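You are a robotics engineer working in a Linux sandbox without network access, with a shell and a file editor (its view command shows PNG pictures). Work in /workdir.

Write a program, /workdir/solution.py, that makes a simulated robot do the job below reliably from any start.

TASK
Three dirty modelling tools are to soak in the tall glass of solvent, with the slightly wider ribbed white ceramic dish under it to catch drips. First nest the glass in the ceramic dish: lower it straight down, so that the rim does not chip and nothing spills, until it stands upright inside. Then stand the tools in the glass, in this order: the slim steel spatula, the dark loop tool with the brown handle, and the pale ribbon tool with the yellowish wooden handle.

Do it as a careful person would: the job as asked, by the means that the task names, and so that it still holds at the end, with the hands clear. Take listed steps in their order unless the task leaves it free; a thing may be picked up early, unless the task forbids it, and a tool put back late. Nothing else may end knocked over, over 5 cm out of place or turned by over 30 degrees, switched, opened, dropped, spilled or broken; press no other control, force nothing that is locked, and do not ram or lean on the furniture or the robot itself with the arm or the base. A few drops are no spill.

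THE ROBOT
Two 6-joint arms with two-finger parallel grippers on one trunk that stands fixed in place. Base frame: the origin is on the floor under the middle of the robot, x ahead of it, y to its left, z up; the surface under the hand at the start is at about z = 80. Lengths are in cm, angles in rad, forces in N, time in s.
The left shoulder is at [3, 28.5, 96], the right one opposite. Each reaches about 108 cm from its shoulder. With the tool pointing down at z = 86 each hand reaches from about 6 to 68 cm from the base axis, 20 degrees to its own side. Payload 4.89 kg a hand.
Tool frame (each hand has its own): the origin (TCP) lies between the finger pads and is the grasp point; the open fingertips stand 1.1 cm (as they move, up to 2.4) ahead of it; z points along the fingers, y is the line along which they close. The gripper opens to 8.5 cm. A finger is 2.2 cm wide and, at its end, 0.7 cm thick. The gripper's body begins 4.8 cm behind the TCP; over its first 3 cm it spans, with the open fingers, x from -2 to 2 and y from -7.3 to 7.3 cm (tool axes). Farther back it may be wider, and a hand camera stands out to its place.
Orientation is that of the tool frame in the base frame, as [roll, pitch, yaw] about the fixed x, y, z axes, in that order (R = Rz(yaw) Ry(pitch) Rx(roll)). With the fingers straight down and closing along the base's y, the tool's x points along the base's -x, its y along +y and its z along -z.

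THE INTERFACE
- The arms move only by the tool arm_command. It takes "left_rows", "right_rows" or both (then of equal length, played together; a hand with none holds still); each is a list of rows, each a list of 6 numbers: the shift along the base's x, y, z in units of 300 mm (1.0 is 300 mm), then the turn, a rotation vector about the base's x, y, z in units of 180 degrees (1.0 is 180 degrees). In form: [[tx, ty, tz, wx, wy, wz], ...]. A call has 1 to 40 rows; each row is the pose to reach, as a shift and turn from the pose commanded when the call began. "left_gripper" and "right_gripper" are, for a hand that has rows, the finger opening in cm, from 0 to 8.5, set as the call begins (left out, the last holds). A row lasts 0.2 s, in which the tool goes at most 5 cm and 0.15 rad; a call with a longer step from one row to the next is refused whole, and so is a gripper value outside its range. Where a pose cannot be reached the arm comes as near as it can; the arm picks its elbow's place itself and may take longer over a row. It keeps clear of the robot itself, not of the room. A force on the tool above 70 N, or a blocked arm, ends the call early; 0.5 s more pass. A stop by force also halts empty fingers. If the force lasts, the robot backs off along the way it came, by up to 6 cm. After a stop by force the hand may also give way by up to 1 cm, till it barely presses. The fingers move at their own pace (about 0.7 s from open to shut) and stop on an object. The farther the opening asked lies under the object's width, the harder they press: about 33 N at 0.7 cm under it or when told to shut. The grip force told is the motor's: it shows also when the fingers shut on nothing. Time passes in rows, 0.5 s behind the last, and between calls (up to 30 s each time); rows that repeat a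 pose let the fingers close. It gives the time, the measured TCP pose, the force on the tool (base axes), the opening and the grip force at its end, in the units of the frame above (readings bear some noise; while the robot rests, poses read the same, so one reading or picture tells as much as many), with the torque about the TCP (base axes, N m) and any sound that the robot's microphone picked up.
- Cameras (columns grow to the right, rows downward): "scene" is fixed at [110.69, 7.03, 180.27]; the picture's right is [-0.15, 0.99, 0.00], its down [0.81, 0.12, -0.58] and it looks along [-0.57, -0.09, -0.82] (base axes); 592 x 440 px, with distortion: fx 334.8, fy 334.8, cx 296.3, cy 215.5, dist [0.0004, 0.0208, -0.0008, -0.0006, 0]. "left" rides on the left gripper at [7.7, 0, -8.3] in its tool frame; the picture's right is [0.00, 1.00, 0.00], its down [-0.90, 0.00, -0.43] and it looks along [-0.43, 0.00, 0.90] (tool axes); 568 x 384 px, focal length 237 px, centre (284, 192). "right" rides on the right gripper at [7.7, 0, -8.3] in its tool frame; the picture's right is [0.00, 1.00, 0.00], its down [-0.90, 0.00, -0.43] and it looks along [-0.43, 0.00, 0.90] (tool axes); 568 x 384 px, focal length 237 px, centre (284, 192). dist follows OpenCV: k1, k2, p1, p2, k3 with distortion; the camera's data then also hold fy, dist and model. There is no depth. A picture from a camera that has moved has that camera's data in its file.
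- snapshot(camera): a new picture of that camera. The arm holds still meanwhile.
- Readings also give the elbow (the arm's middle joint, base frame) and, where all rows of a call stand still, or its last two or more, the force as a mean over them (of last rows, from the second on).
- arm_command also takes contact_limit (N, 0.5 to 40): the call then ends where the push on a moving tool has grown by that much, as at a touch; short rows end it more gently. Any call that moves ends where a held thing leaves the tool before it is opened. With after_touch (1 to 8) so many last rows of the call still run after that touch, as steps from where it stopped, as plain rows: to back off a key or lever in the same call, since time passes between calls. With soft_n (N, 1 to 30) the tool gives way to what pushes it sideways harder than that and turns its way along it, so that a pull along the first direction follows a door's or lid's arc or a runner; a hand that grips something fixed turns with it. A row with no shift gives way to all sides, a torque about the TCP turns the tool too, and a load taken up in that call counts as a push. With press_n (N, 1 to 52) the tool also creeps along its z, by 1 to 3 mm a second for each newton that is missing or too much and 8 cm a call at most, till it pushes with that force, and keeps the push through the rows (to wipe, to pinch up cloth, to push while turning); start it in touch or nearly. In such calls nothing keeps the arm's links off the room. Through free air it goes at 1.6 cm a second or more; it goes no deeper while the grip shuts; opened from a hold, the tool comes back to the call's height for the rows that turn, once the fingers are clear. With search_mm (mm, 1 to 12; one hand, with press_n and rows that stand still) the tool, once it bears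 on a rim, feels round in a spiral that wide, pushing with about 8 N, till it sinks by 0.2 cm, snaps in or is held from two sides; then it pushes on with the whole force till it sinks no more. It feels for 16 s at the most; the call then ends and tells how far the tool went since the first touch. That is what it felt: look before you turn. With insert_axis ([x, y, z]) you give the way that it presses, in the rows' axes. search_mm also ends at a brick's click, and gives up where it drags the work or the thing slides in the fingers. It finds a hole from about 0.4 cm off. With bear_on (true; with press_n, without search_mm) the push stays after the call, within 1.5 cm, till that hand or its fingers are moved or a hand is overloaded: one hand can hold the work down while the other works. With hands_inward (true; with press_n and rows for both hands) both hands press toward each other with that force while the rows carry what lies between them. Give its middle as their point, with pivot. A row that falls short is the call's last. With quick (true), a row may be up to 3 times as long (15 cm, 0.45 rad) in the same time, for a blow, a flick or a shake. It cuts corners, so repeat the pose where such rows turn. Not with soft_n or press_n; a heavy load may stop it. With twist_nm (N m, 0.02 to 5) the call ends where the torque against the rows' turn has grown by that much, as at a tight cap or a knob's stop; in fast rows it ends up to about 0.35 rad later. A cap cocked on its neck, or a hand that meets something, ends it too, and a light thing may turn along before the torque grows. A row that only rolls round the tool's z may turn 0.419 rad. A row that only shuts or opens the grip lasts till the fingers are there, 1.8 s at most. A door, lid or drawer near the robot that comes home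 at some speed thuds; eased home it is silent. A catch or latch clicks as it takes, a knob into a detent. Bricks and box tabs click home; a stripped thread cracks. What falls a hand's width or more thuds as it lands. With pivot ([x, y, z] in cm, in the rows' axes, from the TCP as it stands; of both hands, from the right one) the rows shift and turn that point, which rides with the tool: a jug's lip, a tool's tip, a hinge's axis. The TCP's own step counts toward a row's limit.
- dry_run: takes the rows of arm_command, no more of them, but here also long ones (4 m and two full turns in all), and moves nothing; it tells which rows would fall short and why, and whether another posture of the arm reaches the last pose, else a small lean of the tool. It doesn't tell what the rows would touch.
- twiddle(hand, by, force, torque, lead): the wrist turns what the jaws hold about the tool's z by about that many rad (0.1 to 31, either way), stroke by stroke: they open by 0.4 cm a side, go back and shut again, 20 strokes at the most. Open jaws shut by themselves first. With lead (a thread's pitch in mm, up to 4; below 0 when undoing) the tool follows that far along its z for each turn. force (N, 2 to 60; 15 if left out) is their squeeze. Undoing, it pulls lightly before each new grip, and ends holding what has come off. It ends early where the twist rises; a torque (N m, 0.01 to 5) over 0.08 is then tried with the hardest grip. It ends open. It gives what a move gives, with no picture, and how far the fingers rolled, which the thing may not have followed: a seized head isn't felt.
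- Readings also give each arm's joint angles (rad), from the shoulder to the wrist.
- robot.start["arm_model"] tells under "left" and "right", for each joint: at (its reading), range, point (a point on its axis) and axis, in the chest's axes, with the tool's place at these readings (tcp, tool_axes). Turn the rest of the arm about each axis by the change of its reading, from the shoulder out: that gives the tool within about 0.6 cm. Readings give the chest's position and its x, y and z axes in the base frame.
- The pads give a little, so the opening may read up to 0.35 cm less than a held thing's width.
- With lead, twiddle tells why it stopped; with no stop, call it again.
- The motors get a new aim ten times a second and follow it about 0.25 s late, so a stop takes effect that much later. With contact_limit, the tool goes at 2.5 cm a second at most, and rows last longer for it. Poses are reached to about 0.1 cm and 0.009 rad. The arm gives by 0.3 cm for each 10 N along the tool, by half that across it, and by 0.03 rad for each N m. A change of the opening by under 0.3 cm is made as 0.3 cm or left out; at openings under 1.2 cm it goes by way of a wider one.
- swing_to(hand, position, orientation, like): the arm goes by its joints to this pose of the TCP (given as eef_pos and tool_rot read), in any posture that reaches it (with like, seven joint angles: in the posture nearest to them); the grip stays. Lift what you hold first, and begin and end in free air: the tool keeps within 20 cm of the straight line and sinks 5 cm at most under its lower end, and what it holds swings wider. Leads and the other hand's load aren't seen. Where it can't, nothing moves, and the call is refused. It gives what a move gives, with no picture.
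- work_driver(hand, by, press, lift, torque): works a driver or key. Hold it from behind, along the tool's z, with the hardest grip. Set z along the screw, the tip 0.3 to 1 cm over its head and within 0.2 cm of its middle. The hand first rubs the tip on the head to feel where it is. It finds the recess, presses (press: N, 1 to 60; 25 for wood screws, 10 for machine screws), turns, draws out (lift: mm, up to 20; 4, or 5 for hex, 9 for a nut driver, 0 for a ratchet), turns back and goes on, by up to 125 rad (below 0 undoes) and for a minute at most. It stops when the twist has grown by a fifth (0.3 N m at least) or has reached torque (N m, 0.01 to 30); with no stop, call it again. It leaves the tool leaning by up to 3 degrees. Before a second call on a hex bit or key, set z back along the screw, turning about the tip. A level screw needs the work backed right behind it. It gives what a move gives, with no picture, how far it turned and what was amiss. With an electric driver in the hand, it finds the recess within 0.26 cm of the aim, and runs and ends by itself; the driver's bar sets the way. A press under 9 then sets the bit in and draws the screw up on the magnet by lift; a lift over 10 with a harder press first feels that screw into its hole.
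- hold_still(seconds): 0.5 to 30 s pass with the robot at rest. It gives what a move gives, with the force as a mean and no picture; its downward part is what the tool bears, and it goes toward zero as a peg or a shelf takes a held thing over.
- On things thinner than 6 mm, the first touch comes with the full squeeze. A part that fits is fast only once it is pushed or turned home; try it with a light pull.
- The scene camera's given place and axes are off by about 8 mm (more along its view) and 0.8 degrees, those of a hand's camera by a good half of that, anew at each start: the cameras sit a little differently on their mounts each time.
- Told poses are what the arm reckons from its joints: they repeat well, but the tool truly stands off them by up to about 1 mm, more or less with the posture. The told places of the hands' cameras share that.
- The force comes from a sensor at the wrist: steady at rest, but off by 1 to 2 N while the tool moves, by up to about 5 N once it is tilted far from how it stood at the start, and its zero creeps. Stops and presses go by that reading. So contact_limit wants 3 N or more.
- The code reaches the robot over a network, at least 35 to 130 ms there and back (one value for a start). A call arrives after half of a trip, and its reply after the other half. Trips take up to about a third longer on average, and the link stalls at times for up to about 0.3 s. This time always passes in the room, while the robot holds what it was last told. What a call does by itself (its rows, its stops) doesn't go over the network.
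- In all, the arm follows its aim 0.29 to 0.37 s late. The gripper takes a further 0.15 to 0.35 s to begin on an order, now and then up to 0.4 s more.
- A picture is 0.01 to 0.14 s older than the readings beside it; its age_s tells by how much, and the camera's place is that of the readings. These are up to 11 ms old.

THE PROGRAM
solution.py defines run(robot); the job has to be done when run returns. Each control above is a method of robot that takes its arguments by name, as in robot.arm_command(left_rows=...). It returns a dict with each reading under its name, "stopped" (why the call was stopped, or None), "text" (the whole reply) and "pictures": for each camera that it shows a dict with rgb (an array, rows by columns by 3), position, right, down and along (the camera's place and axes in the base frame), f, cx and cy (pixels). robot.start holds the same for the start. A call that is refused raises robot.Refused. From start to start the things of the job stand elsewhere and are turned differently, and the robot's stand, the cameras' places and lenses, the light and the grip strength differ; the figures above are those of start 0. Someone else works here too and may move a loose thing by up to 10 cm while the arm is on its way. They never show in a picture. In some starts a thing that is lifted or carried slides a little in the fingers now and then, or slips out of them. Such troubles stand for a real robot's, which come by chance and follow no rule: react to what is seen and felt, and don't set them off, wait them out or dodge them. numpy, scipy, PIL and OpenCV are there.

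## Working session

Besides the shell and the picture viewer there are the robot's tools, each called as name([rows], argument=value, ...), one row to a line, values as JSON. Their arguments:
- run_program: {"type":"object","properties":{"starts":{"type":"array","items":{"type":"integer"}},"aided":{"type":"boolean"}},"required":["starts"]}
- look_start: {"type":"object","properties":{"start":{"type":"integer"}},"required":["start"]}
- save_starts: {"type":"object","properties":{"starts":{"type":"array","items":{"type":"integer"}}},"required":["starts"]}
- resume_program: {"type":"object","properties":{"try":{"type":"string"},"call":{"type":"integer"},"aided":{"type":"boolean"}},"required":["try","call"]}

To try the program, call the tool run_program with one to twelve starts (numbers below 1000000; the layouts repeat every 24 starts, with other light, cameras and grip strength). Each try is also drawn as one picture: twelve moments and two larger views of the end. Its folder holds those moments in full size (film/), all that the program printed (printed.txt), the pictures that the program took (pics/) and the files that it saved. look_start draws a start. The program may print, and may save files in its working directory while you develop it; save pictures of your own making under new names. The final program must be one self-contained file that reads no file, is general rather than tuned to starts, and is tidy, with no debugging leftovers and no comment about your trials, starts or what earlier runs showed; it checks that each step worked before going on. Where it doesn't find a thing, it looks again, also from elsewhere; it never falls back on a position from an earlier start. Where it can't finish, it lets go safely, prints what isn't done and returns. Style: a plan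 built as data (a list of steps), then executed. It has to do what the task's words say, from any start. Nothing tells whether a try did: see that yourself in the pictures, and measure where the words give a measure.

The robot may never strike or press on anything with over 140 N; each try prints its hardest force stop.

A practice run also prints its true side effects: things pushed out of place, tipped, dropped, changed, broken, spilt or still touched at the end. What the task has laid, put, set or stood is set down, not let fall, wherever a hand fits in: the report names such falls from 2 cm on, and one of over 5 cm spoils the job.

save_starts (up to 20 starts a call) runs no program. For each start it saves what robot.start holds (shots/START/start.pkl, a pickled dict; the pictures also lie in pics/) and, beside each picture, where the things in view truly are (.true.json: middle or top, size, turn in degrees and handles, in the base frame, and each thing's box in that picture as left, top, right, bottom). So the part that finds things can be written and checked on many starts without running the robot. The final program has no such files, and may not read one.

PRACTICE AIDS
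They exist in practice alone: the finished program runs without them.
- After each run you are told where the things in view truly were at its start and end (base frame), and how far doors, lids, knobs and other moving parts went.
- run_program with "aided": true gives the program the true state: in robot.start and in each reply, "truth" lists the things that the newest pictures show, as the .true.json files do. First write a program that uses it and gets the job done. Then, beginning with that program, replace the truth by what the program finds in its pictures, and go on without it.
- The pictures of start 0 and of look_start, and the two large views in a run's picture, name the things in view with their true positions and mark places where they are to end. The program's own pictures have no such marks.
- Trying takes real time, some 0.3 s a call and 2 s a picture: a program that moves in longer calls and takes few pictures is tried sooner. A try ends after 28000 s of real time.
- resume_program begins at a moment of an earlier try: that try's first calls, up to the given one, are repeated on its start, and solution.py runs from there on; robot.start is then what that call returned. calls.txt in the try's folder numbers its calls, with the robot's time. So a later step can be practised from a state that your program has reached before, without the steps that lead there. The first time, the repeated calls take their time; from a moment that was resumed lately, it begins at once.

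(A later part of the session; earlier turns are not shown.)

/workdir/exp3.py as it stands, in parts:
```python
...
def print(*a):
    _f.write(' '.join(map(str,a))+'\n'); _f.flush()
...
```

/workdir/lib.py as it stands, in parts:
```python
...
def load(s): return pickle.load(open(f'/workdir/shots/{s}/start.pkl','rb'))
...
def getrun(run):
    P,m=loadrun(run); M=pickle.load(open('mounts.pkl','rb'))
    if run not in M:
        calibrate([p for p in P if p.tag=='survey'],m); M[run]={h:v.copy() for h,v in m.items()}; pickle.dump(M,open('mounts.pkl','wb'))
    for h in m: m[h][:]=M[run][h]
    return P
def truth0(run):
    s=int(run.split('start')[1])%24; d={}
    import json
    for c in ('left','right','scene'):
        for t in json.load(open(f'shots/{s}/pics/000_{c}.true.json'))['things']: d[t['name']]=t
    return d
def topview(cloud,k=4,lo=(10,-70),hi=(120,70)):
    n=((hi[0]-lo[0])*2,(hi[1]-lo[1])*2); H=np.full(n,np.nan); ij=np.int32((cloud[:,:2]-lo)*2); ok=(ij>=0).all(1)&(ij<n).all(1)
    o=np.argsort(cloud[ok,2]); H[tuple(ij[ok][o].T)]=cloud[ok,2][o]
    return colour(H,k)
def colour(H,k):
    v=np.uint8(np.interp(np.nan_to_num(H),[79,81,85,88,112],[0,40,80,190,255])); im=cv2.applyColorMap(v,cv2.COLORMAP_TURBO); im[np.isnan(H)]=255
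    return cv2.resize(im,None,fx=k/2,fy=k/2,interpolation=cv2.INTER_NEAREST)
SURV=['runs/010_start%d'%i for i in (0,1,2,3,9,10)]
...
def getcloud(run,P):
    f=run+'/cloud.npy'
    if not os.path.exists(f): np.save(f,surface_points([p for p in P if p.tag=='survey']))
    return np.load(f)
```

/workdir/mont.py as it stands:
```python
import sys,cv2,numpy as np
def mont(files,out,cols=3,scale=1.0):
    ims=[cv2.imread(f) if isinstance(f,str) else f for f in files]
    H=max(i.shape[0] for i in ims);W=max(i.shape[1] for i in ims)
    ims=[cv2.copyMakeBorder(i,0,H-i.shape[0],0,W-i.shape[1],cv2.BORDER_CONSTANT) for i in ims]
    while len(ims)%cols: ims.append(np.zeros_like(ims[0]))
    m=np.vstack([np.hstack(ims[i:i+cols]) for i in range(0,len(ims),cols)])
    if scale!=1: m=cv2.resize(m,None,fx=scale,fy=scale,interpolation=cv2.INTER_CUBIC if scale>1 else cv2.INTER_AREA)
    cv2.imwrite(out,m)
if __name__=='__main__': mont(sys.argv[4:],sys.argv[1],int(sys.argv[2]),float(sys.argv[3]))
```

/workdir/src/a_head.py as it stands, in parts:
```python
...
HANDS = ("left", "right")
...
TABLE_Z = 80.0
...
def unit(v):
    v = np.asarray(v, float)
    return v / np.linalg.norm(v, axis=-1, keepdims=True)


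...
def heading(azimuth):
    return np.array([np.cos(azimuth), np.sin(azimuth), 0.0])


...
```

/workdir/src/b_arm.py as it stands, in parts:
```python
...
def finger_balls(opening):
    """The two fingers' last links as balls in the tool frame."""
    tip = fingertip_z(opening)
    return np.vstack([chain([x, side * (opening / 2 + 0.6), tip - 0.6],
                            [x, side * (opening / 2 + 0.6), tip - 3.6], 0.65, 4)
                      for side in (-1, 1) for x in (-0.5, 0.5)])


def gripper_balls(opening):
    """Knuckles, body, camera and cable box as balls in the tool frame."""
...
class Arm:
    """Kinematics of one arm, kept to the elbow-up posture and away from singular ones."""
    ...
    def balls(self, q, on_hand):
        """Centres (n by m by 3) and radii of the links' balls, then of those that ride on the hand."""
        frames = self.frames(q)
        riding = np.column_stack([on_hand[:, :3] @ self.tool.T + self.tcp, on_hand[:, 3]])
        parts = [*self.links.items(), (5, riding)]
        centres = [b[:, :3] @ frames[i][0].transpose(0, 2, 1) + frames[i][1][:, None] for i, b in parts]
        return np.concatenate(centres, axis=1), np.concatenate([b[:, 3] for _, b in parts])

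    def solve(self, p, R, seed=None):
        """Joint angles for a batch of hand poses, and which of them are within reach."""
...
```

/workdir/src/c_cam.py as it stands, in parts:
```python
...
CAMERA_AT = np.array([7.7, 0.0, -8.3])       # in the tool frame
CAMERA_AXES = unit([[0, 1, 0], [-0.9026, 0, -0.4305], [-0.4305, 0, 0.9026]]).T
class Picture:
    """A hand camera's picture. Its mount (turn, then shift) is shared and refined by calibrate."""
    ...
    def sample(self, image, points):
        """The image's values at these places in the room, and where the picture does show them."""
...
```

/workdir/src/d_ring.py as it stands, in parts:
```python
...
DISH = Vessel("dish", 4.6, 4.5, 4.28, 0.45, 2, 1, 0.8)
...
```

View /workdir/v/a.png

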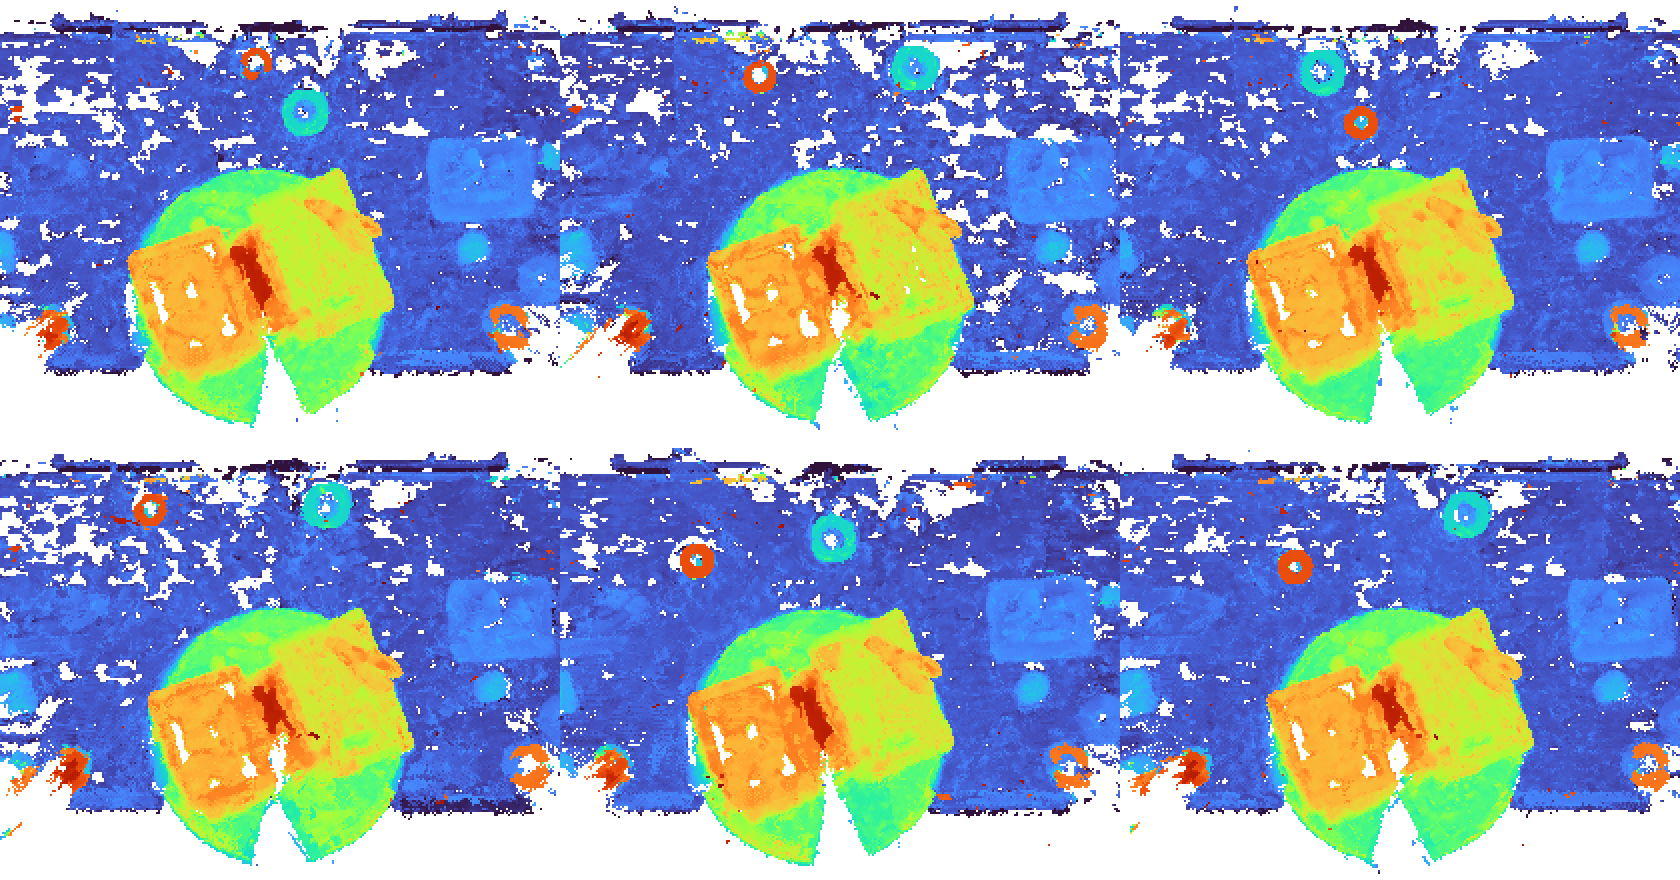

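View /workdir/v/b.png

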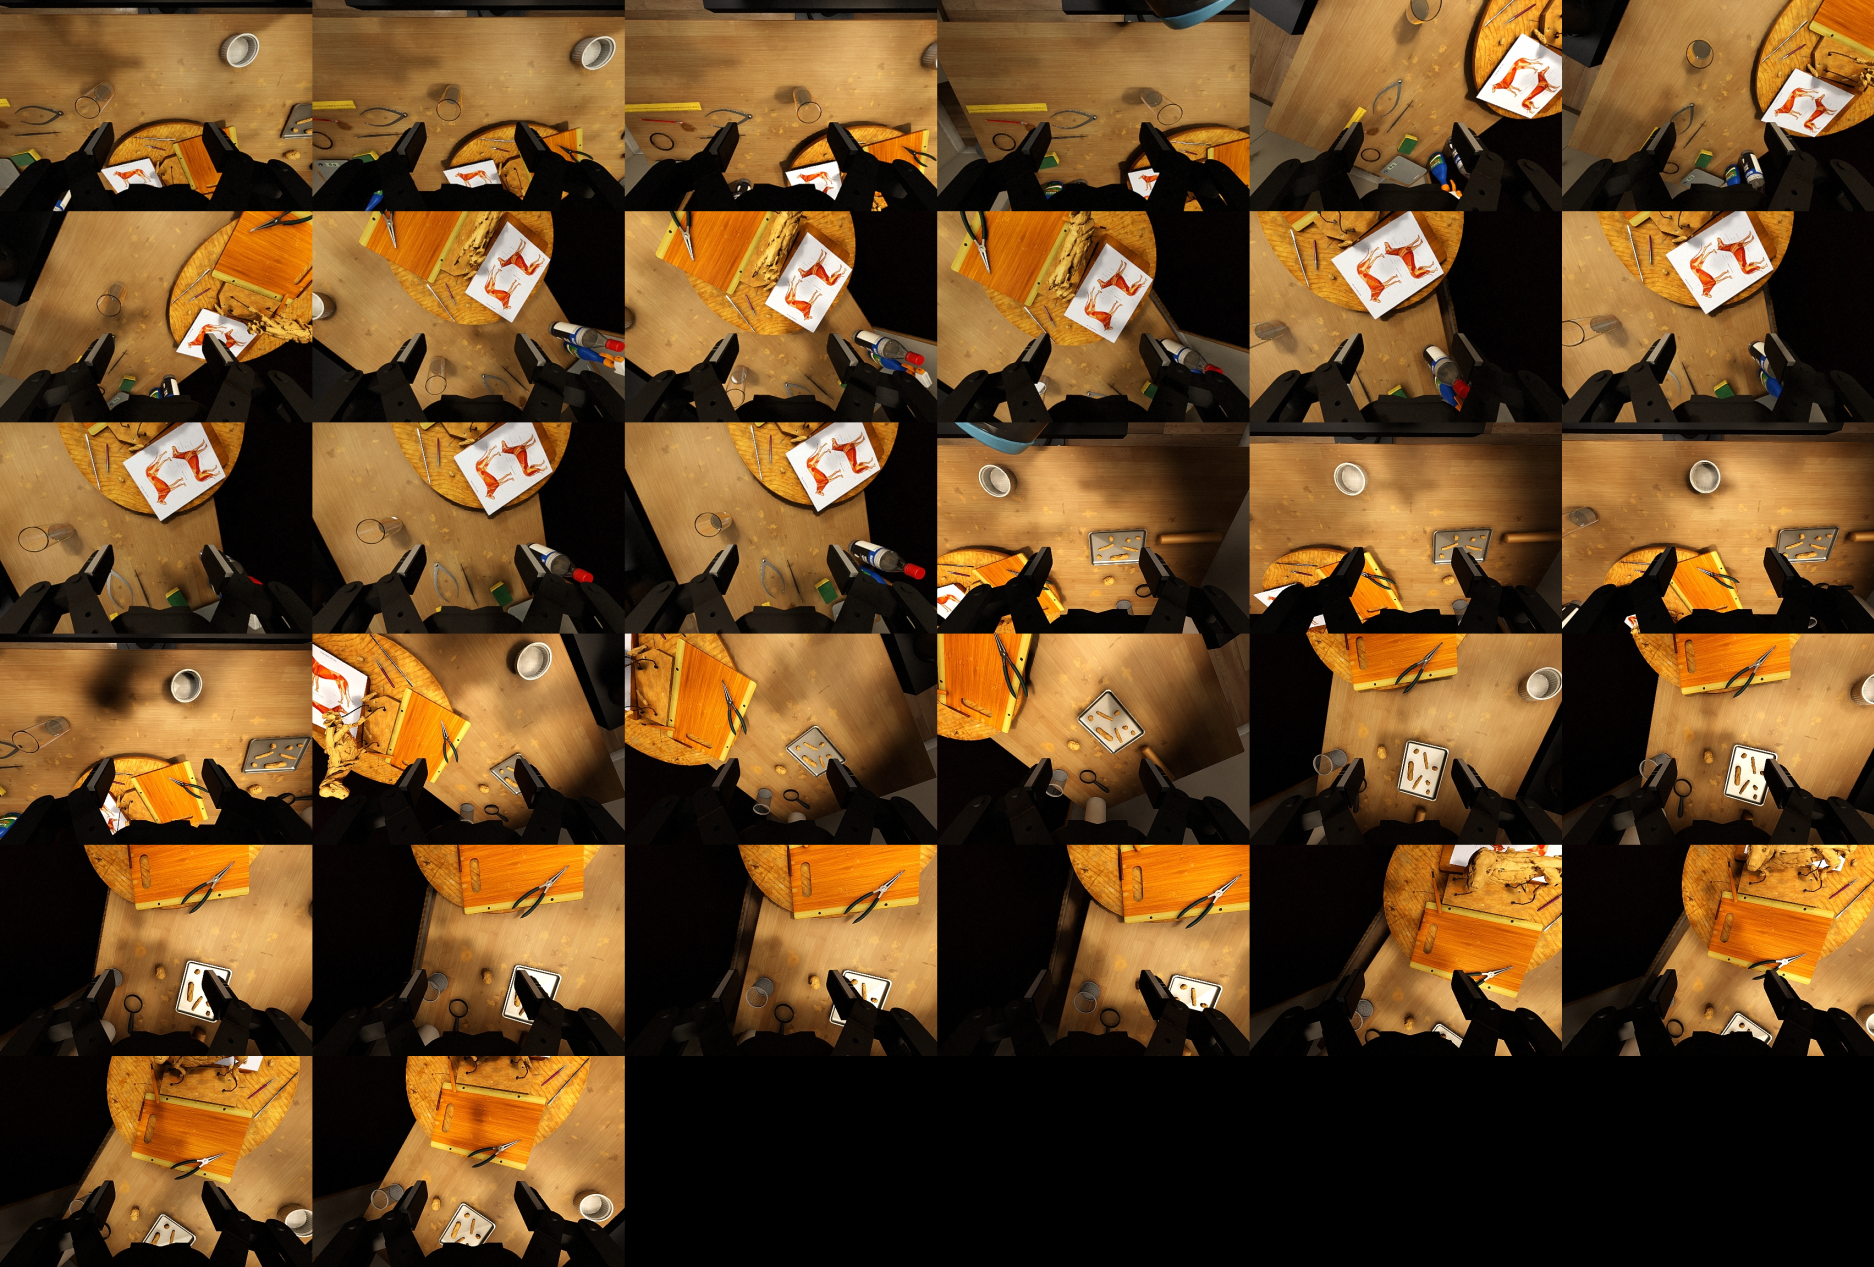

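```bash
cd /workdir; cat > t6.py <<'E'
from lib import *
st=load(0); arms={h:Arm(st,h) for h in HANDS}
def aimed(z,az):
    z=unit(z); x=heading(az); x=unit(x-z*(x@z)); return np.column_stack([x,np.cross(z,x),z])
PASSES=[('right',(34,-6,118),(33,-42,118),4,180,(0,0)),
('right',(56,-26,119),(80,-26,119),4,70,(.5,.8)),
('right',(66,-14,121),(52,-14,121),3,50,(.55,.3)),
('left',(33,42,118),(34,6,118),4,180,(0,0)),
('left',(56,4,121),(56,22,121),3,-50,(.8,-.3)),
('left',(64,38,119),(88,38,119),5,-75,(.35,-.9)),
('left',(84,24,121),(70,24,121),3,-60,(.45,-.5)),
]
T={'nose':(85,9,108),'head':(87,2,110),'back':(76,-5,103),'rump':(69,-7,102),'loop':(92,10,87),'rib':(94,1,86.5),'ribtip':(99,-4,86),'spat':(59,-14,86),'far':(104,5,86),'cup':(90,55,90),'bottle':(92,-58,100)}
print(' '*28,list(T))
for h,a,b,n,az,d in PASSES:
    p=np.linspace(a,b,n); R=aimed([*d,-1],np.radians(az)); q,ok=arms[h].solve(p,np.tile(R,(n,1,1)))
    hb=np.vstack([finger_balls(8.5),gripper_balls(8.5)]); cnt=np.zeros((2,len(T)),int)
    for pp,qq in zip(p,q):
        c,r=arms[h].balls(qq,hb); A=R@CAMERA_AXES
        pic=Picture(h,dict(rgb=np.zeros((384,568,3)),right=A[:,0],down=A[:,1],along=A[:,2],position=pp+R@CAMERA_AT,f=237.,cx=284,cy=192),np.zeros(6),np.column_stack([c[0],r]))
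        for k,dy in enumerate((0,15)):
            X=np.array(list(T.values()),float)+[0,dy,0]; cnt[k]+=pic.sample(pic.grey,X)[1]&(unit(X-pic.position)[:,2]<-.45)
    print(h,ok.astype(int),cnt[0],cnt[1],q[0][[2,4,5]],q[-1][[2,4,5]])
E
python t6.py
```

```text
                             ['nose', 'head', 'back', 'rump', 'loop', 'rib', 'ribtip', 'spat', 'far', 'cup', 'bottle']
right [1 1 1 1] [0 0 0 1 1 1 0 3 0 0 0] [0 0 0 0 0 1 1 3 0 0 0] [1.59 1.57 0.61] [ 1.88  1.57 -0.52]
right [1 1 1 1] [0 1 4 4 4 4 4 4 4 0 0] [0 0 4 4 4 4 4 4 4 0 1] [1.88 0.85 1.66] [1.26 0.88 1.79]
right [1 1 1] [0 0 3 3 3 3 3 3 3 0 1] [0 0 1 3 0 2 2 3 0 0 3] [1.53 1.4  2.43] [1.81 1.43 2.48]
left [1 1 1 1] [0 0 0 1 2 1 0 3 0 1 0] [0 0 0 1 2 2 1 4 0 0 0] [ 1.88  1.57 -0.52] [1.59 1.57 0.61]
left [1 1 1] [3 2 2 2 3 3 3 3 3 1 0] [3 3 3 3 3 3 3 3 3 0 0] [1.72 1.64 2.58] [1.93 1.36 2.25]
left [1 1 1 1 1] [5 0 0 1 5 5 5 5 5 0 0] [5 5 5 5 5 5 5 5 5 0 0] [1.54 0.81 1.27] [0.69 0.8  1.48]
left [1 1 1] [3 2 3 3 3 3 3 3 3 0 0] [3 3 3 3 3 3 3 3 3 0 0] [0.99 1.11 2.07] [1.46 1.1  2.04]
```

```bash
cd /workdir; python - <<'E'
import re
s=open('t6.py').read()
a=s.index('PASSES='); b=s.index('T={')
s=s[:a]+'''PASSES=[('right',(34,-6,118),(33,-42,118),4,180,(0,0)),
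('right',(58,-22,125),(82,-22,125),4,70,(.6,1.0)),
('right',(66,-10,125),(54,-10,125),3,50,(.9,.5)),
('left',(33,42,118),(34,6,118),4,180,(0,0)),
('left',(58,4,124),(58,22,124),3,-50,(.9,-.3)),
('left',(66,32,125),(88,32,125),5,-75,(.4,-1.0)),
('left',(84,24,122),(70,24,122),3,-60,(.55,-.6)),
('left',(66,44,119),(52,44,119),3,235,(.25,.1)),
]
'''+s[b:]
open('t6.py','w').write(s)
E
python t6.py
```

```text
                             ['nose', 'head', 'back', 'rump', 'loop', 'rib', 'ribtip', 'spat', 'far', 'cup', 'bottle']
right [1 1 1 1] [0 0 0 1 1 1 0 3 0 0 0] [0 0 0 0 0 1 1 3 0 0 0] [1.59 1.57 0.61] [ 1.88  1.57 -0.52]
right [1 1 1 1] [4 4 4 4 4 4 4 2 4 4 0] [4 4 4 4 4 4 4 4 4 0 0] [1.77 0.77 1.75] [1.11 0.8  1.86]
right [1 1 1] [3 3 3 3 3 3 3 3 3 0 0] [0 2 3 3 3 3 3 3 3 0 2] [1.6  1.36 2.43] [1.84 1.41 2.48]
left [1 1 1 1] [0 0 0 1 2 1 0 3 0 1 0] [0 0 0 1 2 2 1 4 0 0 0] [ 1.88  1.57 -0.52] [1.59 1.57 0.61]
left [1 1 1] [3 3 3 3 3 3 3 3 3 0 0] [3 3 3 3 3 3 3 3 3 0 0] [1.65 1.66 2.54] [1.87 1.38 2.23]
left [1 1 1 1 1] [5 5 5 5 5 5 5 5 5 0 0] [5 5 5 5 5 5 5 5 5 0 0] [1.42 0.75 1.41] [0.58 0.76 1.57]
left [1 1 1] [3 3 3 3 3 3 3 3 3 0 0] [3 3 3 3 3 3 3 3 3 0 0] [1.06 1.04 2.06] [1.52 1.03 2.03]
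left [1 1 1] [0 0 0 0 1 0 0 0 0 3 0] [0 0 0 0 3 3 2 0 3 3 0] [1.45 1.61 0.73] [1.76 1.58 0.64]
```

```bash
cd /workdir; python - <<'E'
s=open('exp5.py').read()
a=s.index('PASSES='); b=s.index('def run')
s=s[:a]+'''PASSES={'right':[((66,-10,125),(54,-10,125),3,50,(.9,.5)),
((82,-22,125),(58,-22,125),4,70,(.6,1.0)),((34,-6,118),(33,-42,118),4,180,(0,0))],
'left':[((33,42,118),(34,6,118),4,180,(0,0)),
((58,4,124),(58,22,124),3,-50,(.9,-.3)),
((70,24,122),(84,24,122),3,-60,(.55,-.6)),
((88,32,125),(66,32,125),5,-75,(.4,-1.0)),
((66,44,119),(52,44,119),3,235,(.25,.1))]}
'''+s[b:]
open('exp5.py','w').write(s)
E
cat src/*.py exp5.py > solution.py
```

```text
(no output)
```

run_program(starts=[0,1,11,12,13,14], aided=true)

```text
start 0: the program ran to its end; ended at 68 s after 61 calls; force stops 0; side effects: none; picture: runs/011_start0/film.png
truly, at the start (base frame, cm): tall glass middle [25.8, -6.1, 87.5], turned 126.0 degrees; spirit dish middle [38.0, 6.3, 82.3], turned -149.0 degrees; steel spatula middle [59.5, -13.8, 85.8], turned -95.0 degrees; dark loop tool middle [92.4, 9.7, 86.8], turned -69.0 degrees; pale ribbon tool middle [93.6, 1.0, 86.4], turned -43.0 degrees; long-nosed pliers middle [64.3, 15.8, 87.1], turned -121.0 degrees; pliers arm middle [67.5, 16.7, 87.1], turned to 0.0 degrees (shut 0.0, open 32.0); clay nugget middle [66.2, -20.5, 86.0]; purple clay shaper middle [64.0, -13.6, 85.8], turned -107.0 degrees; bamboo board middle [73.8, 10.2, 86.0], turned -69.0 degrees; clay twist middle [73.5, -12.8, 87.2]; clay dog model middle [79.6, -4.3, 97.8], turned -67.0 degrees
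truly, at the end (base frame, cm): tall glass middle [25.8, -6.1, 87.5], turned 126.0 degrees; spirit dish middle [38.0, 6.3, 82.3], turned -149.0 degrees; steel spatula middle [59.5, -13.8, 85.8], turned -95.0 degrees; dark loop tool middle [92.4, 9.7, 86.8], turned -69.0 degrees; pale ribbon tool middle [93.6, 1.0, 86.4], turned -43.0 degrees; clay pellet middle [49.9, 47.7, 81.2]; clay pellet middle [50.7, 54.4, 81.1]; clay pellet middle [49.6, 58.2, 81.0]; clay coil middle [54.2, 45.8, 81.0]; calipers leg middle [50.0, -57.0, 80.4], turned to 0.0 degrees (shut -10.0, open 70.0); aluminium tray middle [54.5, 50.5, 80.6], turned -86.0 degrees; clay coil middle [54.8, 55.7, 80.9]; thick clay roll middle [58.6, 52.0, 81.4]; calipers middle [54.0, -59.2, 80.4], turned -84.0 degrees
truly, parts that move: pliers arm turns from 0 (shut) to 32 (open) degrees: 0 at the start, 0 to 0 on the way, 0 at the end; calipers leg turns from -10 (shut) to 70 (open) degrees: 0 at the start, 0 to 0 on the way, 0 at the end

start 1: the program ran to its end; ended at 72 s after 61 calls; force stops 0; side effects: none; picture: runs/011_start1/film.png
truly, at the start (base frame, cm): tall glass middle [29.1, -20.2, 87.5], turned -176.0 degrees; spirit dish middle [27.1, 18.5, 82.3], turned 143.0 degrees; steel spatula middle [59.5, -8.8, 85.8], turned -95.0 degrees; dark loop tool middle [92.4, 14.7, 86.8], turned -69.0 degrees; pale ribbon tool middle [93.6, 6.0, 86.4], turned -43.0 degrees; long-nosed pliers middle [64.3, 20.8, 87.1], turned -121.0 degrees; pliers arm middle [67.6, 21.7, 87.1], turned to 0.0 degrees (shut 0.0, open 32.0); bamboo board middle [73.8, 15.2, 86.0], turned -69.0 degrees
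truly, at the end (base frame, cm): tall glass middle [29.1, -20.2, 87.5], turned -176.0 degrees; spirit dish middle [27.1, 18.5, 82.3], turned 143.0 degrees; steel spatula middle [59.5, -8.8, 85.8], turned -95.0 degrees; dark loop tool middle [92.4, 14.7, 86.8], turned -69.0 degrees; pale ribbon tool middle [93.6, 6.0, 86.4], turned -43.0 degrees; clay pellet middle [49.9, 52.7, 81.2]; calipers leg middle [50.0, -52.0, 80.4], turned to 0.0 degrees (shut -10.0, open 70.0); clay coil middle [54.2, 50.8, 81.0]; clay pellet middle [50.7, 59.4, 81.1]; calipers middle [54.0, -54.2, 80.4], turned -84.0 degrees; clay pellet middle [49.6, 63.2, 81.0]; aluminium tray middle [54.5, 55.5, 80.6], turned -86.0 degrees; clay pellet middle [58.7, 48.2, 81.2]
truly, parts that move: pliers arm turns from 0 (shut) to 32 (open) degrees: 0 at the start, 0 to 0 on the way, 0 at the end; calipers leg turns from -10 (shut) to 70 (open) degrees: 0 at the start, 0 to 0 on the way, 0 at the end; plywood turntable turns from 0 (shut) to 360 (open) degrees: 0 at the start, 0 to 0 on the way, 0 at the end

start 11: the program ran to its end; ended at 68 s after 61 calls; force stops 0; side effects: none; picture: runs/011_start11/film.png
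truly, at the start (base frame, cm): tall glass middle [26.8, -8.7, 87.5], turned 108.0 degrees; spirit dish middle [44.3, -10.1, 82.3], turned -74.0 degrees; steel spatula middle [59.5, -3.8, 85.8], turned -95.0 degrees; dark loop tool middle [92.4, 19.7, 86.8], turned -69.0 degrees; pale ribbon tool middle [93.6, 11.0, 86.4], turned -43.0 degrees; long-nosed pliers middle [64.3, 25.8, 87.1], turned -121.0 degrees; pliers arm middle [67.6, 26.7, 87.1], turned to 0.0 degrees (shut 0.0, open 32.0); clay dog model middle [79.6, 5.7, 97.8], turned -67.0 degrees; bamboo board middle [73.8, 20.2, 86.0], turned -69.0 degrees; purple clay shaper middle [64.0, -3.6, 85.8], turned -107.0 degrees; clay nugget middle [66.2, -10.5, 86.0]; clay twist middle [73.5, -2.8, 87.2]
truly, at the end (base frame, cm): tall glass middle [26.8, -8.7, 87.5], turned 108.0 degrees; spirit dish middle [44.3, -10.1, 82.3], turned -74.0 degrees; steel spatula middle [59.5, -3.8, 85.8], turned -95.0 degrees; dark loop tool middle [92.4, 19.7, 86.8], turned -69.0 degrees; pale ribbon tool middle [93.6, 11.0, 86.4], turned -43.0 degrees; calipers leg middle [50.0, -47.0, 80.4], turned to 0.0 degrees (shut -10.0, open 70.0); clay pellet middle [49.9, 57.7, 81.2]; clay coil middle [54.2, 55.8, 81.0]; calipers middle [54.0, -49.2, 80.4], turned -84.0 degrees
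truly, parts that move: pliers arm turns from 0 (shut) to 32 (open) degrees: 0 at the start, 0 to 0 on the way, 0 at the end; calipers leg turns from -10 (shut) to 70 (open) degrees: 0 at the start, 0 to 0 on the way, 0 at the end; plywood turntable turns from 0 (shut) to 360 (open) degrees: 0 at the start, 0 to 0 on the way, 0 at the end

start 12: the program ran to its end; ended at 70 s after 61 calls; force stops 0; side effects: none; picture: runs/011_start12/film.png
truly, at the start (base frame, cm): tall glass middle [44.9, -7.5, 87.5], turned -141.0 degrees; spirit dish middle [30.5, 24.2, 82.3], turned 71.0 degrees; steel spatula middle [59.5, -13.8, 85.8], turned -95.0 degrees; dark loop tool middle [92.4, 9.7, 86.8], turned -69.0 degrees; pale ribbon tool middle [93.6, 1.0, 86.4], turned -43.0 degrees; clay nugget middle [66.2, -20.5, 86.0]; long-nosed pliers middle [64.3, 15.8, 87.1], turned -121.0 degrees; purple clay shaper middle [64.0, -13.6, 85.8], turned -107.0 degrees; pliers arm middle [67.5, 16.7, 87.1], turned to 0.0 degrees (shut 0.0, open 32.0); clay twist middle [73.5, -12.8, 87.2]; clay dog model middle [79.6, -4.3, 97.8], turned -67.0 degrees; size list middle [84.7, -22.0, 87.3], its own corners [[68.1, -16.1, 87.4], [74.8, -36.6, 87.3], [101.3, -27.9, 87.1], [94.6, -7.4, 87.3]], 100% lying open; muscle chart middle [84.9, -22.0, 87.4], its own corners [[68.2, -16.1, 87.4], [75.0, -36.6, 87.4], [101.5, -27.9, 87.2], [94.7, -7.3, 87.4]], 100% lying open; clay pellet middle [58.7, 43.2, 81.2]; clay coil middle [54.2, 45.8, 81.0]; bamboo board middle [73.8, 10.2, 86.0], turned -69.0 degrees
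truly, at the end (base frame, cm): tall glass middle [44.9, -7.5, 87.5], turned -141.0 degrees; spirit dish middle [30.5, 24.2, 82.3], turned 71.0 degrees; steel spatula middle [59.5, -13.8, 85.8], turned -95.0 degrees; dark loop tool middle [92.4, 9.7, 86.8], turned -69.0 degrees; pale ribbon tool middle [93.6, 1.0, 86.4], turned -43.0 degrees; clay pellet middle [49.9, 47.7, 81.2]; clay pellet middle [50.7, 54.4, 81.1]; clay pellet middle [49.6, 58.2, 81.0]; clay coil middle [54.2, 45.8, 81.0]; calipers leg middle [50.0, -57.0, 80.4], turned to 0.0 degrees (shut -10.0, open 70.0); aluminium tray middle [54.5, 50.5, 80.6], turned -86.0 degrees; clay coil middle [54.8, 55.7, 80.9]; thick clay roll middle [58.6, 52.0, 81.4]; calipers middle [54.0, -59.2, 80.4], turned -84.0 degrees
truly, parts that move: pliers arm turns from 0 (shut) to 32 (open) degrees: 0 at the start, 0 to 0 on the way, 0 at the end; calipers leg turns from -10 (shut) to 70 (open) degrees: 0 at the start, 0 to 0 on the way, 0 at the end

start 13: the program ran to its end; ended at 69 s after 61 calls; force stops 0; side effects: none; picture: runs/011_start13/film.png
truly, at the start (base frame, cm): tall glass middle [36.3, -14.3, 87.5], turned -126.0 degrees; spirit dish middle [35.4, 10.3, 82.3], turned 150.0 degrees; steel spatula middle [59.5, -3.8, 85.8], turned -95.0 degrees; dark loop tool middle [92.4, 19.8, 86.8], turned -69.0 degrees; pale ribbon tool middle [93.6, 11.0, 86.4], turned -43.0 degrees; long-nosed pliers middle [64.3, 25.8, 87.1], turned -121.0 degrees; pliers arm middle [67.5, 26.7, 87.1], turned to 0.0 degrees (shut 0.0, open 32.0); bamboo board middle [73.8, 20.2, 86.0], turned -69.0 degrees
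truly, at the end (base frame, cm): tall glass middle [36.3, -14.3, 87.5], turned -126.0 degrees; spirit dish middle [35.4, 10.3, 82.3], turned 150.0 degrees; steel spatula middle [59.5, -3.8, 85.8], turned -95.0 degrees; dark loop tool middle [92.4, 19.8, 86.8], turned -69.0 degrees; pale ribbon tool middle [93.6, 11.0, 86.4], turned -43.0 degrees; calipers leg middle [50.0, -47.0, 80.4], turned to 0.0 degrees (shut -10.0, open 70.0); clay pellet middle [49.9, 57.7, 81.2]; clay coil middle [54.2, 55.8, 81.0]; calipers middle [54.1, -49.2, 80.4], turned -84.0 degrees
truly, parts that move: pliers arm turns from 0 (shut) to 32 (open) degrees: 0 at the start, 0 to 0 on the way, 0 at the end; calipers leg turns from -10 (shut) to 70 (open) degrees: 0 at the start, 0 to 0 on the way, 0 at the end; plywood turntable turns from 0 (shut) to 360 (open) degrees: 0 at the start, 0 to 0 on the way, 0 at the end

start 14: the program ran to its end; ended at 71 s after 61 calls; force stops 0; side effects: none; picture: runs/011_start14/film.png
truly, at the start (base frame, cm): tall glass middle [31.7, -3.1, 87.5], turned 8.0 degrees; spirit dish middle [27.2, 22.7, 82.3], turned -173.0 degrees; steel spatula middle [59.5, -8.8, 85.8], turned -95.0 degrees; dark loop tool middle [92.4, 14.7, 86.8], turned -69.0 degrees; pale ribbon tool middle [93.6, 6.0, 86.4], turned -43.0 degrees; long-nosed pliers middle [64.3, 20.8, 87.1], turned -121.0 degrees; pliers arm middle [67.6, 21.7, 87.1], turned to 0.0 degrees (shut 0.0, open 32.0); bamboo board middle [73.8, 15.2, 86.0], turned -69.0 degrees; clay dog model middle [79.6, 0.7, 97.8], turned -67.0 degrees
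truly, at the end (base frame, cm): tall glass middle [31.7, -3.1, 87.5], turned 8.0 degrees; spirit dish middle [27.2, 22.7, 82.3], turned -173.0 degrees; steel spatula middle [59.5, -8.8, 85.8], turned -95.0 degrees; dark loop tool middle [92.4, 14.7, 86.8], turned -69.0 degrees; pale ribbon tool middle [93.6, 6.0, 86.4], turned -43.0 degrees; clay pellet middle [49.9, 52.7, 81.2]; calipers leg middle [50.0, -52.0, 80.4], turned to 0.0 degrees (shut -10.0, open 70.0); clay coil middle [54.2, 50.8, 81.0]; clay pellet middle [50.7, 59.4, 81.1]; calipers middle [54.0, -54.2, 80.4], turned -84.0 degrees; clay pellet middle [49.6, 63.2, 81.0]; aluminium tray middle [54.5, 55.5, 80.6], turned -86.0 degrees; clay pellet middle [58.7, 48.2, 81.2]
truly, parts that move: pliers arm turns from 0 (shut) to 32 (open) degrees: 0 at the start, 0 to 0 on the way, 0 at the end; calipers leg turns from -10 (shut) to 70 (open) degrees: 0 at the start, 0 to 0 on the way, 0 at the end; plywood turntable turns from 0 (shut) to 360 (open) degrees: 0 at the start, 0 to 0 on the way, 0 at the end
```

```bash
cd /workdir; sed -i "s#^SURV=.*#SURV=['runs/011_start%d'%i for i in (0,1,11,12,13,14)]#" lib.py; cat > t6.py <<'E'
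from lib import *
import time
ims=[];sides=[]
for run in SURV:
    t=time.time(); P=getrun(run); t1=time.time(); c=getcloud(run,P); print(run,len(c),t1-t,time.time()-t1)
    ims.append(topview(c,4)); dy=truth0(run)['dark loop tool']['centre'][1]-9.7
    d=c[(c[:,2]>89)&(c[:,0]>60)&(np.abs(c[:,1]-dy)<25)]-[0,dy,0]
    im=np.full((300,1120//2,3),255,np.uint8)
    for (u,v) in np.int32(np.c_[(d[:,1]+15)*8,(115-d[:,2])*10]): cv2.circle(im,(u,v),0,(0,0,0))
    for (u,v) in np.int32(np.c_[(d[:,0]-62)*8+280,(115-d[:,2])*10]): cv2.circle(im,(u,v),0,(200,0,0))
    for z in (100,105,110): cv2.line(im,(0,(115-z)*10),(560,(115-z)*10),(0,0,255))
    sides.append(im)
mont(ims,'v/a.png',3);mont(sides,'v/b.png',3); mont(['v/a.png','v/b.png'],'v/a.png',1)
E
python t6.py
```

```text
runs/011_start0 493596 10.662424087524414 14.066003561019897
runs/011_start1 422213 11.00525951385498 13.34264874458313
runs/011_start11 479795 8.8520348072052 11.71664047241211
runs/011_start12 513989 8.365875482559204 11.638816833496094
runs/011_start13 525802 8.919003963470459 11.47649073600769
runs/011_start14 505294 8.000051975250244 12.679999351501465
```

View /workdir/v/a.png

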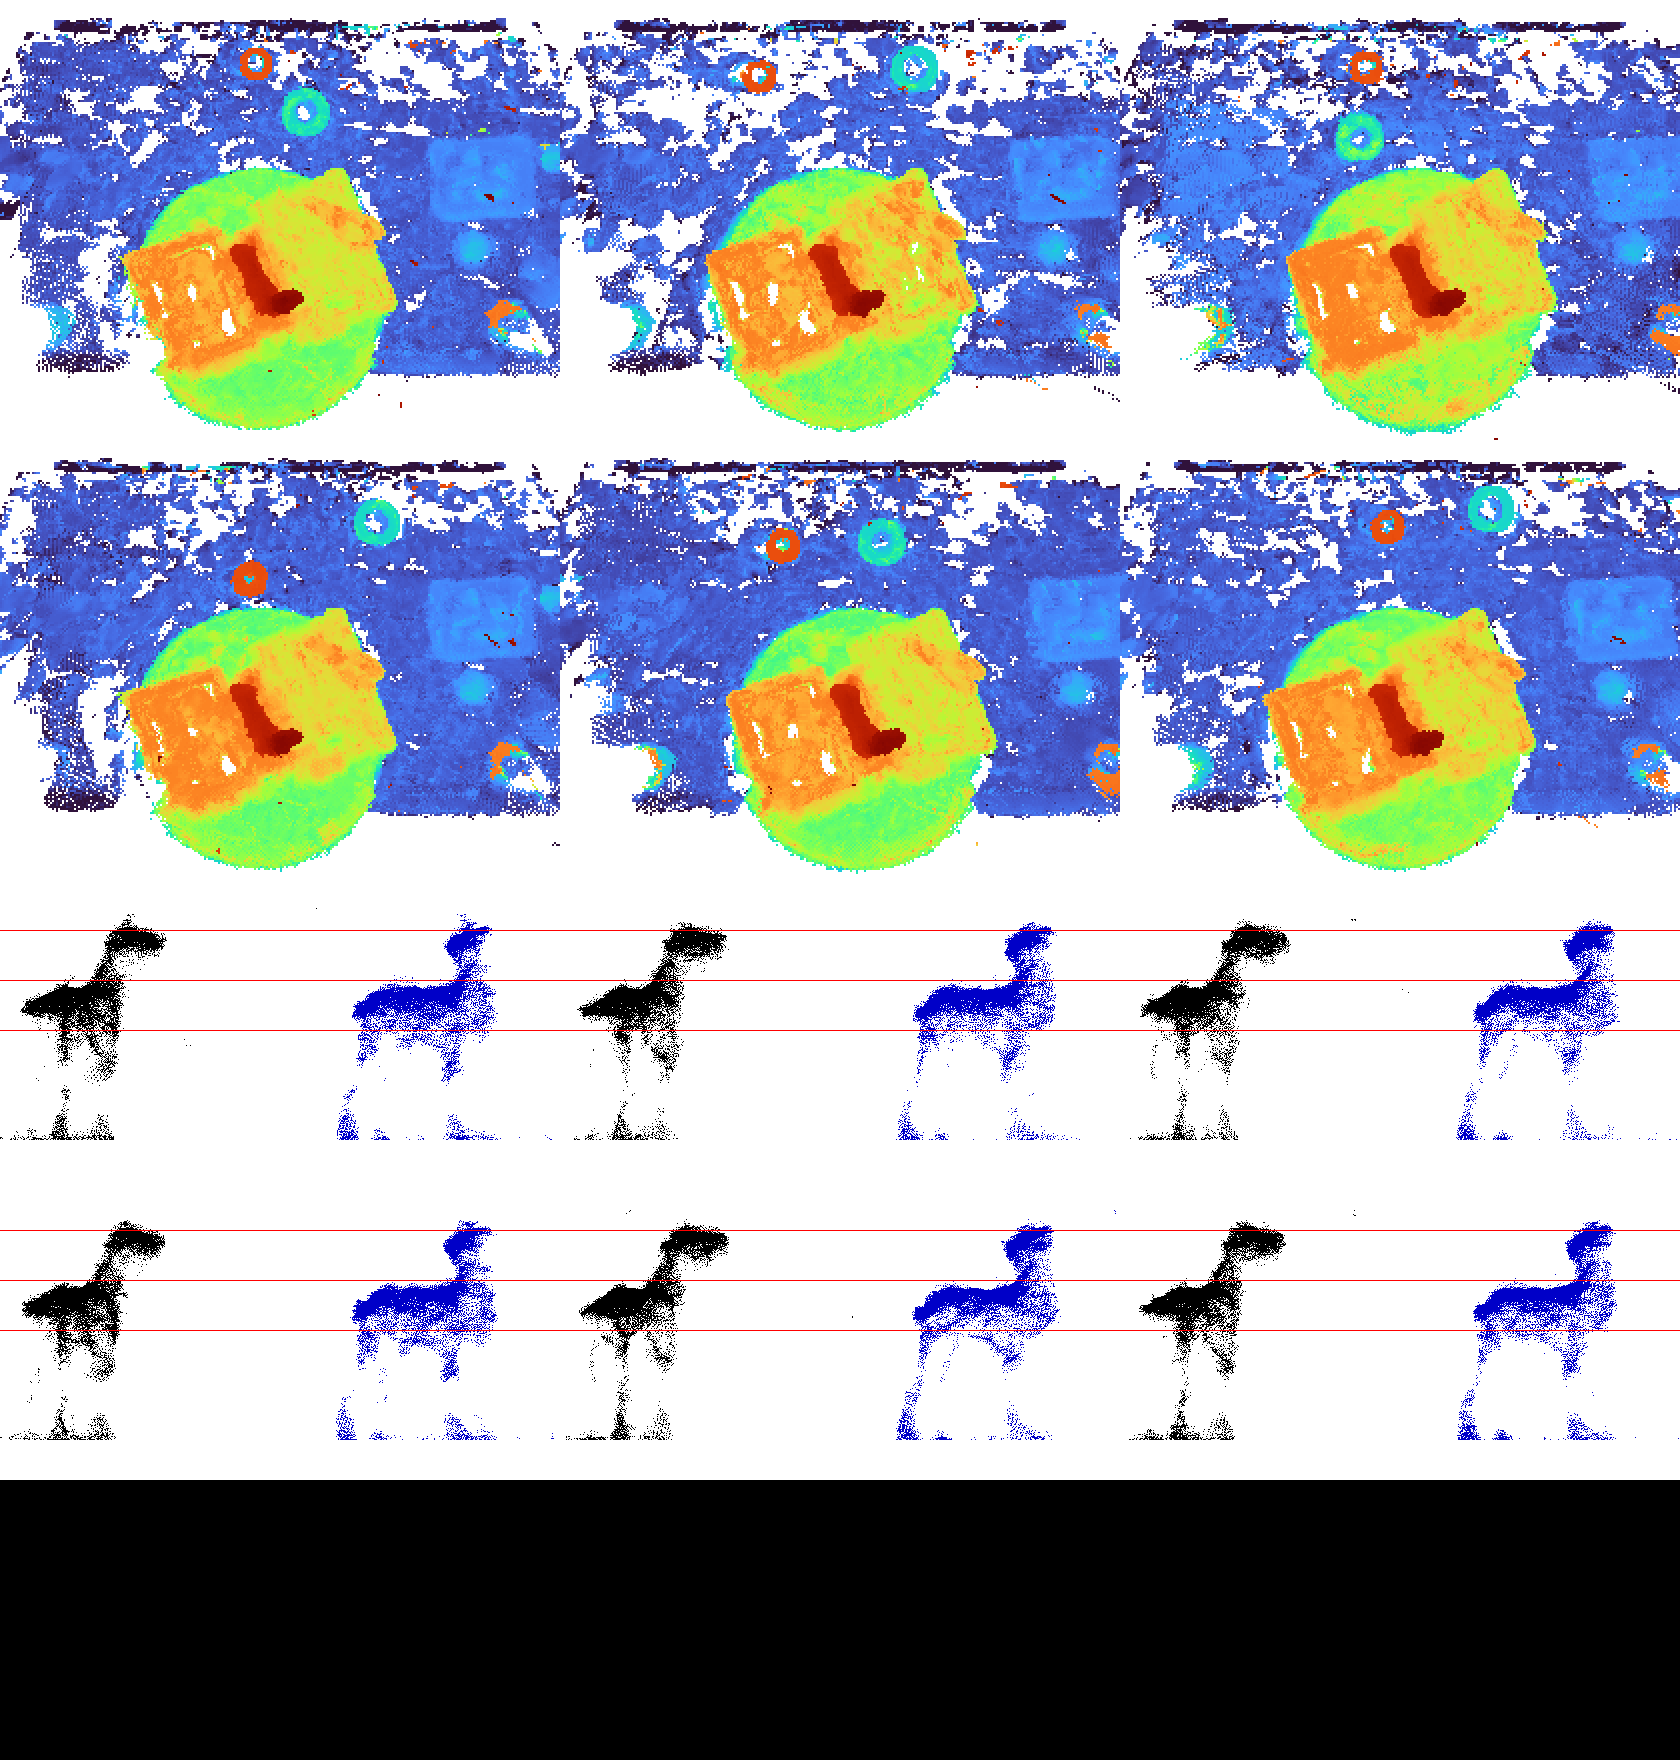

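```bash
cd /workdir; cat >> src/e_map.py <<'E'


class Bench:
    """What things can lie on (a height map) and how far each place is from anything solid."""

    LOW, HIGH, CELL = np.array([12.0, -75.0, 78.0]), np.array([120.0, 80.0, 122.0]), 0.5

    def __init__(self, cloud, vessels):
        for centre in vessels:
            cloud = cloud[np.linalg.norm(cloud[:, :2] - centre[:2], axis=1) > DISH.radius + 2.5]
        shape = tuple(np.int32((self.HIGH - self.LOW) / self.CELL))
        counts = np.histogramdd(cloud, shape, list(zip(self.LOW, self.HIGH)))[0].astype(np.float32)
        heights = self.LOW[2] + self.CELL * (np.arange(shape[2]) + 0.5)
        self.ground = self.lowest_layer(counts, heights)
        above = heights - self.ground[..., None]
        raised = counts * (above > 1.8)
        clumps, _ = ndimage.label(ndimage.uniform_filter(raised, 3) * 27 > 2.5, np.ones((3, 3, 3)))
        tall = (np.bincount(clumps.ravel(), raised.ravel()) > 250)[clumps] & (clumps > 0) & (raised > 0)
        hanging = ndimage.maximum_filter1d(tall, 4, axis=2, origin=-2)
        self.free = ndimage.distance_transform_edt(~hanging & (above > 0), self.CELL).astype(np.float32)

    @staticmethod
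    def lowest_layer(counts, heights):
        """The median height of the low points round each cell; gaps take after their neighbours."""
        low = np.cumsum(ndimage.uniform_filter(counts[..., heights < TABLE_Z + 10], (3, 3, 1)), axis=2)
        median = heights[0] + Bench.CELL * (np.clip(
            (low[..., -1:] / 2 - low[..., :-1]) / (np.diff(low, axis=2) + 1e-6), 0, 1).sum(axis=2) + 0.5)
        seen = ndimage.binary_opening(low[..., -1] > 0.8, np.ones((3, 3)))
        nearest = ndimage.distance_transform_edt(~seen, return_distances=False, return_indices=True)
        ground = ndimage.median_filter(median[tuple(nearest)], 7)
        return np.where(ground < TABLE_Z + 0.6, TABLE_Z, ground)

    def cells(self, points):
        return np.moveaxis((points - self.LOW[:points.shape[-1]]) / self.CELL - 0.5, -1, 0)

    def height(self, points):
        points = np.asarray(points)
        return ndimage.map_coordinates(self.ground, self.cells(points[..., :2].reshape(-1, 2)),
                                       order=1, mode="nearest").reshape(points.shape[:-1])

    def distance(self, points):
        inside = np.clip(points, self.LOW, self.HIGH)
        return np.hypot(ndimage.map_coordinates(self.free, self.cells(inside), order=1, mode="nearest") - self.CELL / 2,
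                        points[..., 2] - inside[..., 2])
E
cat >> lib.py <<'E'
def getbench(run,P):
    T=truth0(run); return Bench(getcloud(run,P),[np.array(T[n]['centre']) for n in('tall glass','spirit dish')])
E
cat > t6.py <<'E'
from lib import *
import time
ims=[]
for run in SURV:
    P=getrun(run); t=time.time(); b=getbench(run,P); T=truth0(run); dy=T['dark loop tool']['centre'][1]-9.7
    print(run,time.time()-t,b.height(np.array([[59.5,-14],[57,-10],[80,15],[88,6],[91,13],[99,-4],[100,10],[85,-22]])+[0,dy]))
    occ=b.free==0; H=b.LOW[2]+0.5*(occ.shape[2]-np.argmax(occ[...,::-1],2)); H=np.where(H>b.ground+1,H,b.ground)
    ims.append(colour(H,3.6))
mont(ims,'v/a.png',3)
E
python t6.py
```

```text
runs/011_start0 0.9647061824798584 [85.65 85.6  86.6  86.89 86.67 85.98 85.69 87.44]
runs/011_start1 0.8378539085388184 [85.53 85.43 86.45 86.83 86.4  85.71 85.35 87.33]
runs/011_start11 0.7023913860321045 [85.75 85.56 86.54 86.89 86.55 85.9  85.5  87.37]
runs/011_start12 0.6747031211853027 [85.64 85.52 86.59 86.91 86.68 85.77 85.53 87.37]
runs/011_start13 0.8092615604400635 [85.72 85.54 86.47 86.87 86.6  85.84 85.63 87.31]
runs/011_start14 0.6471896171569824 [85.71 85.64 86.68 86.98 86.72 85.92 85.68 87.38]
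```

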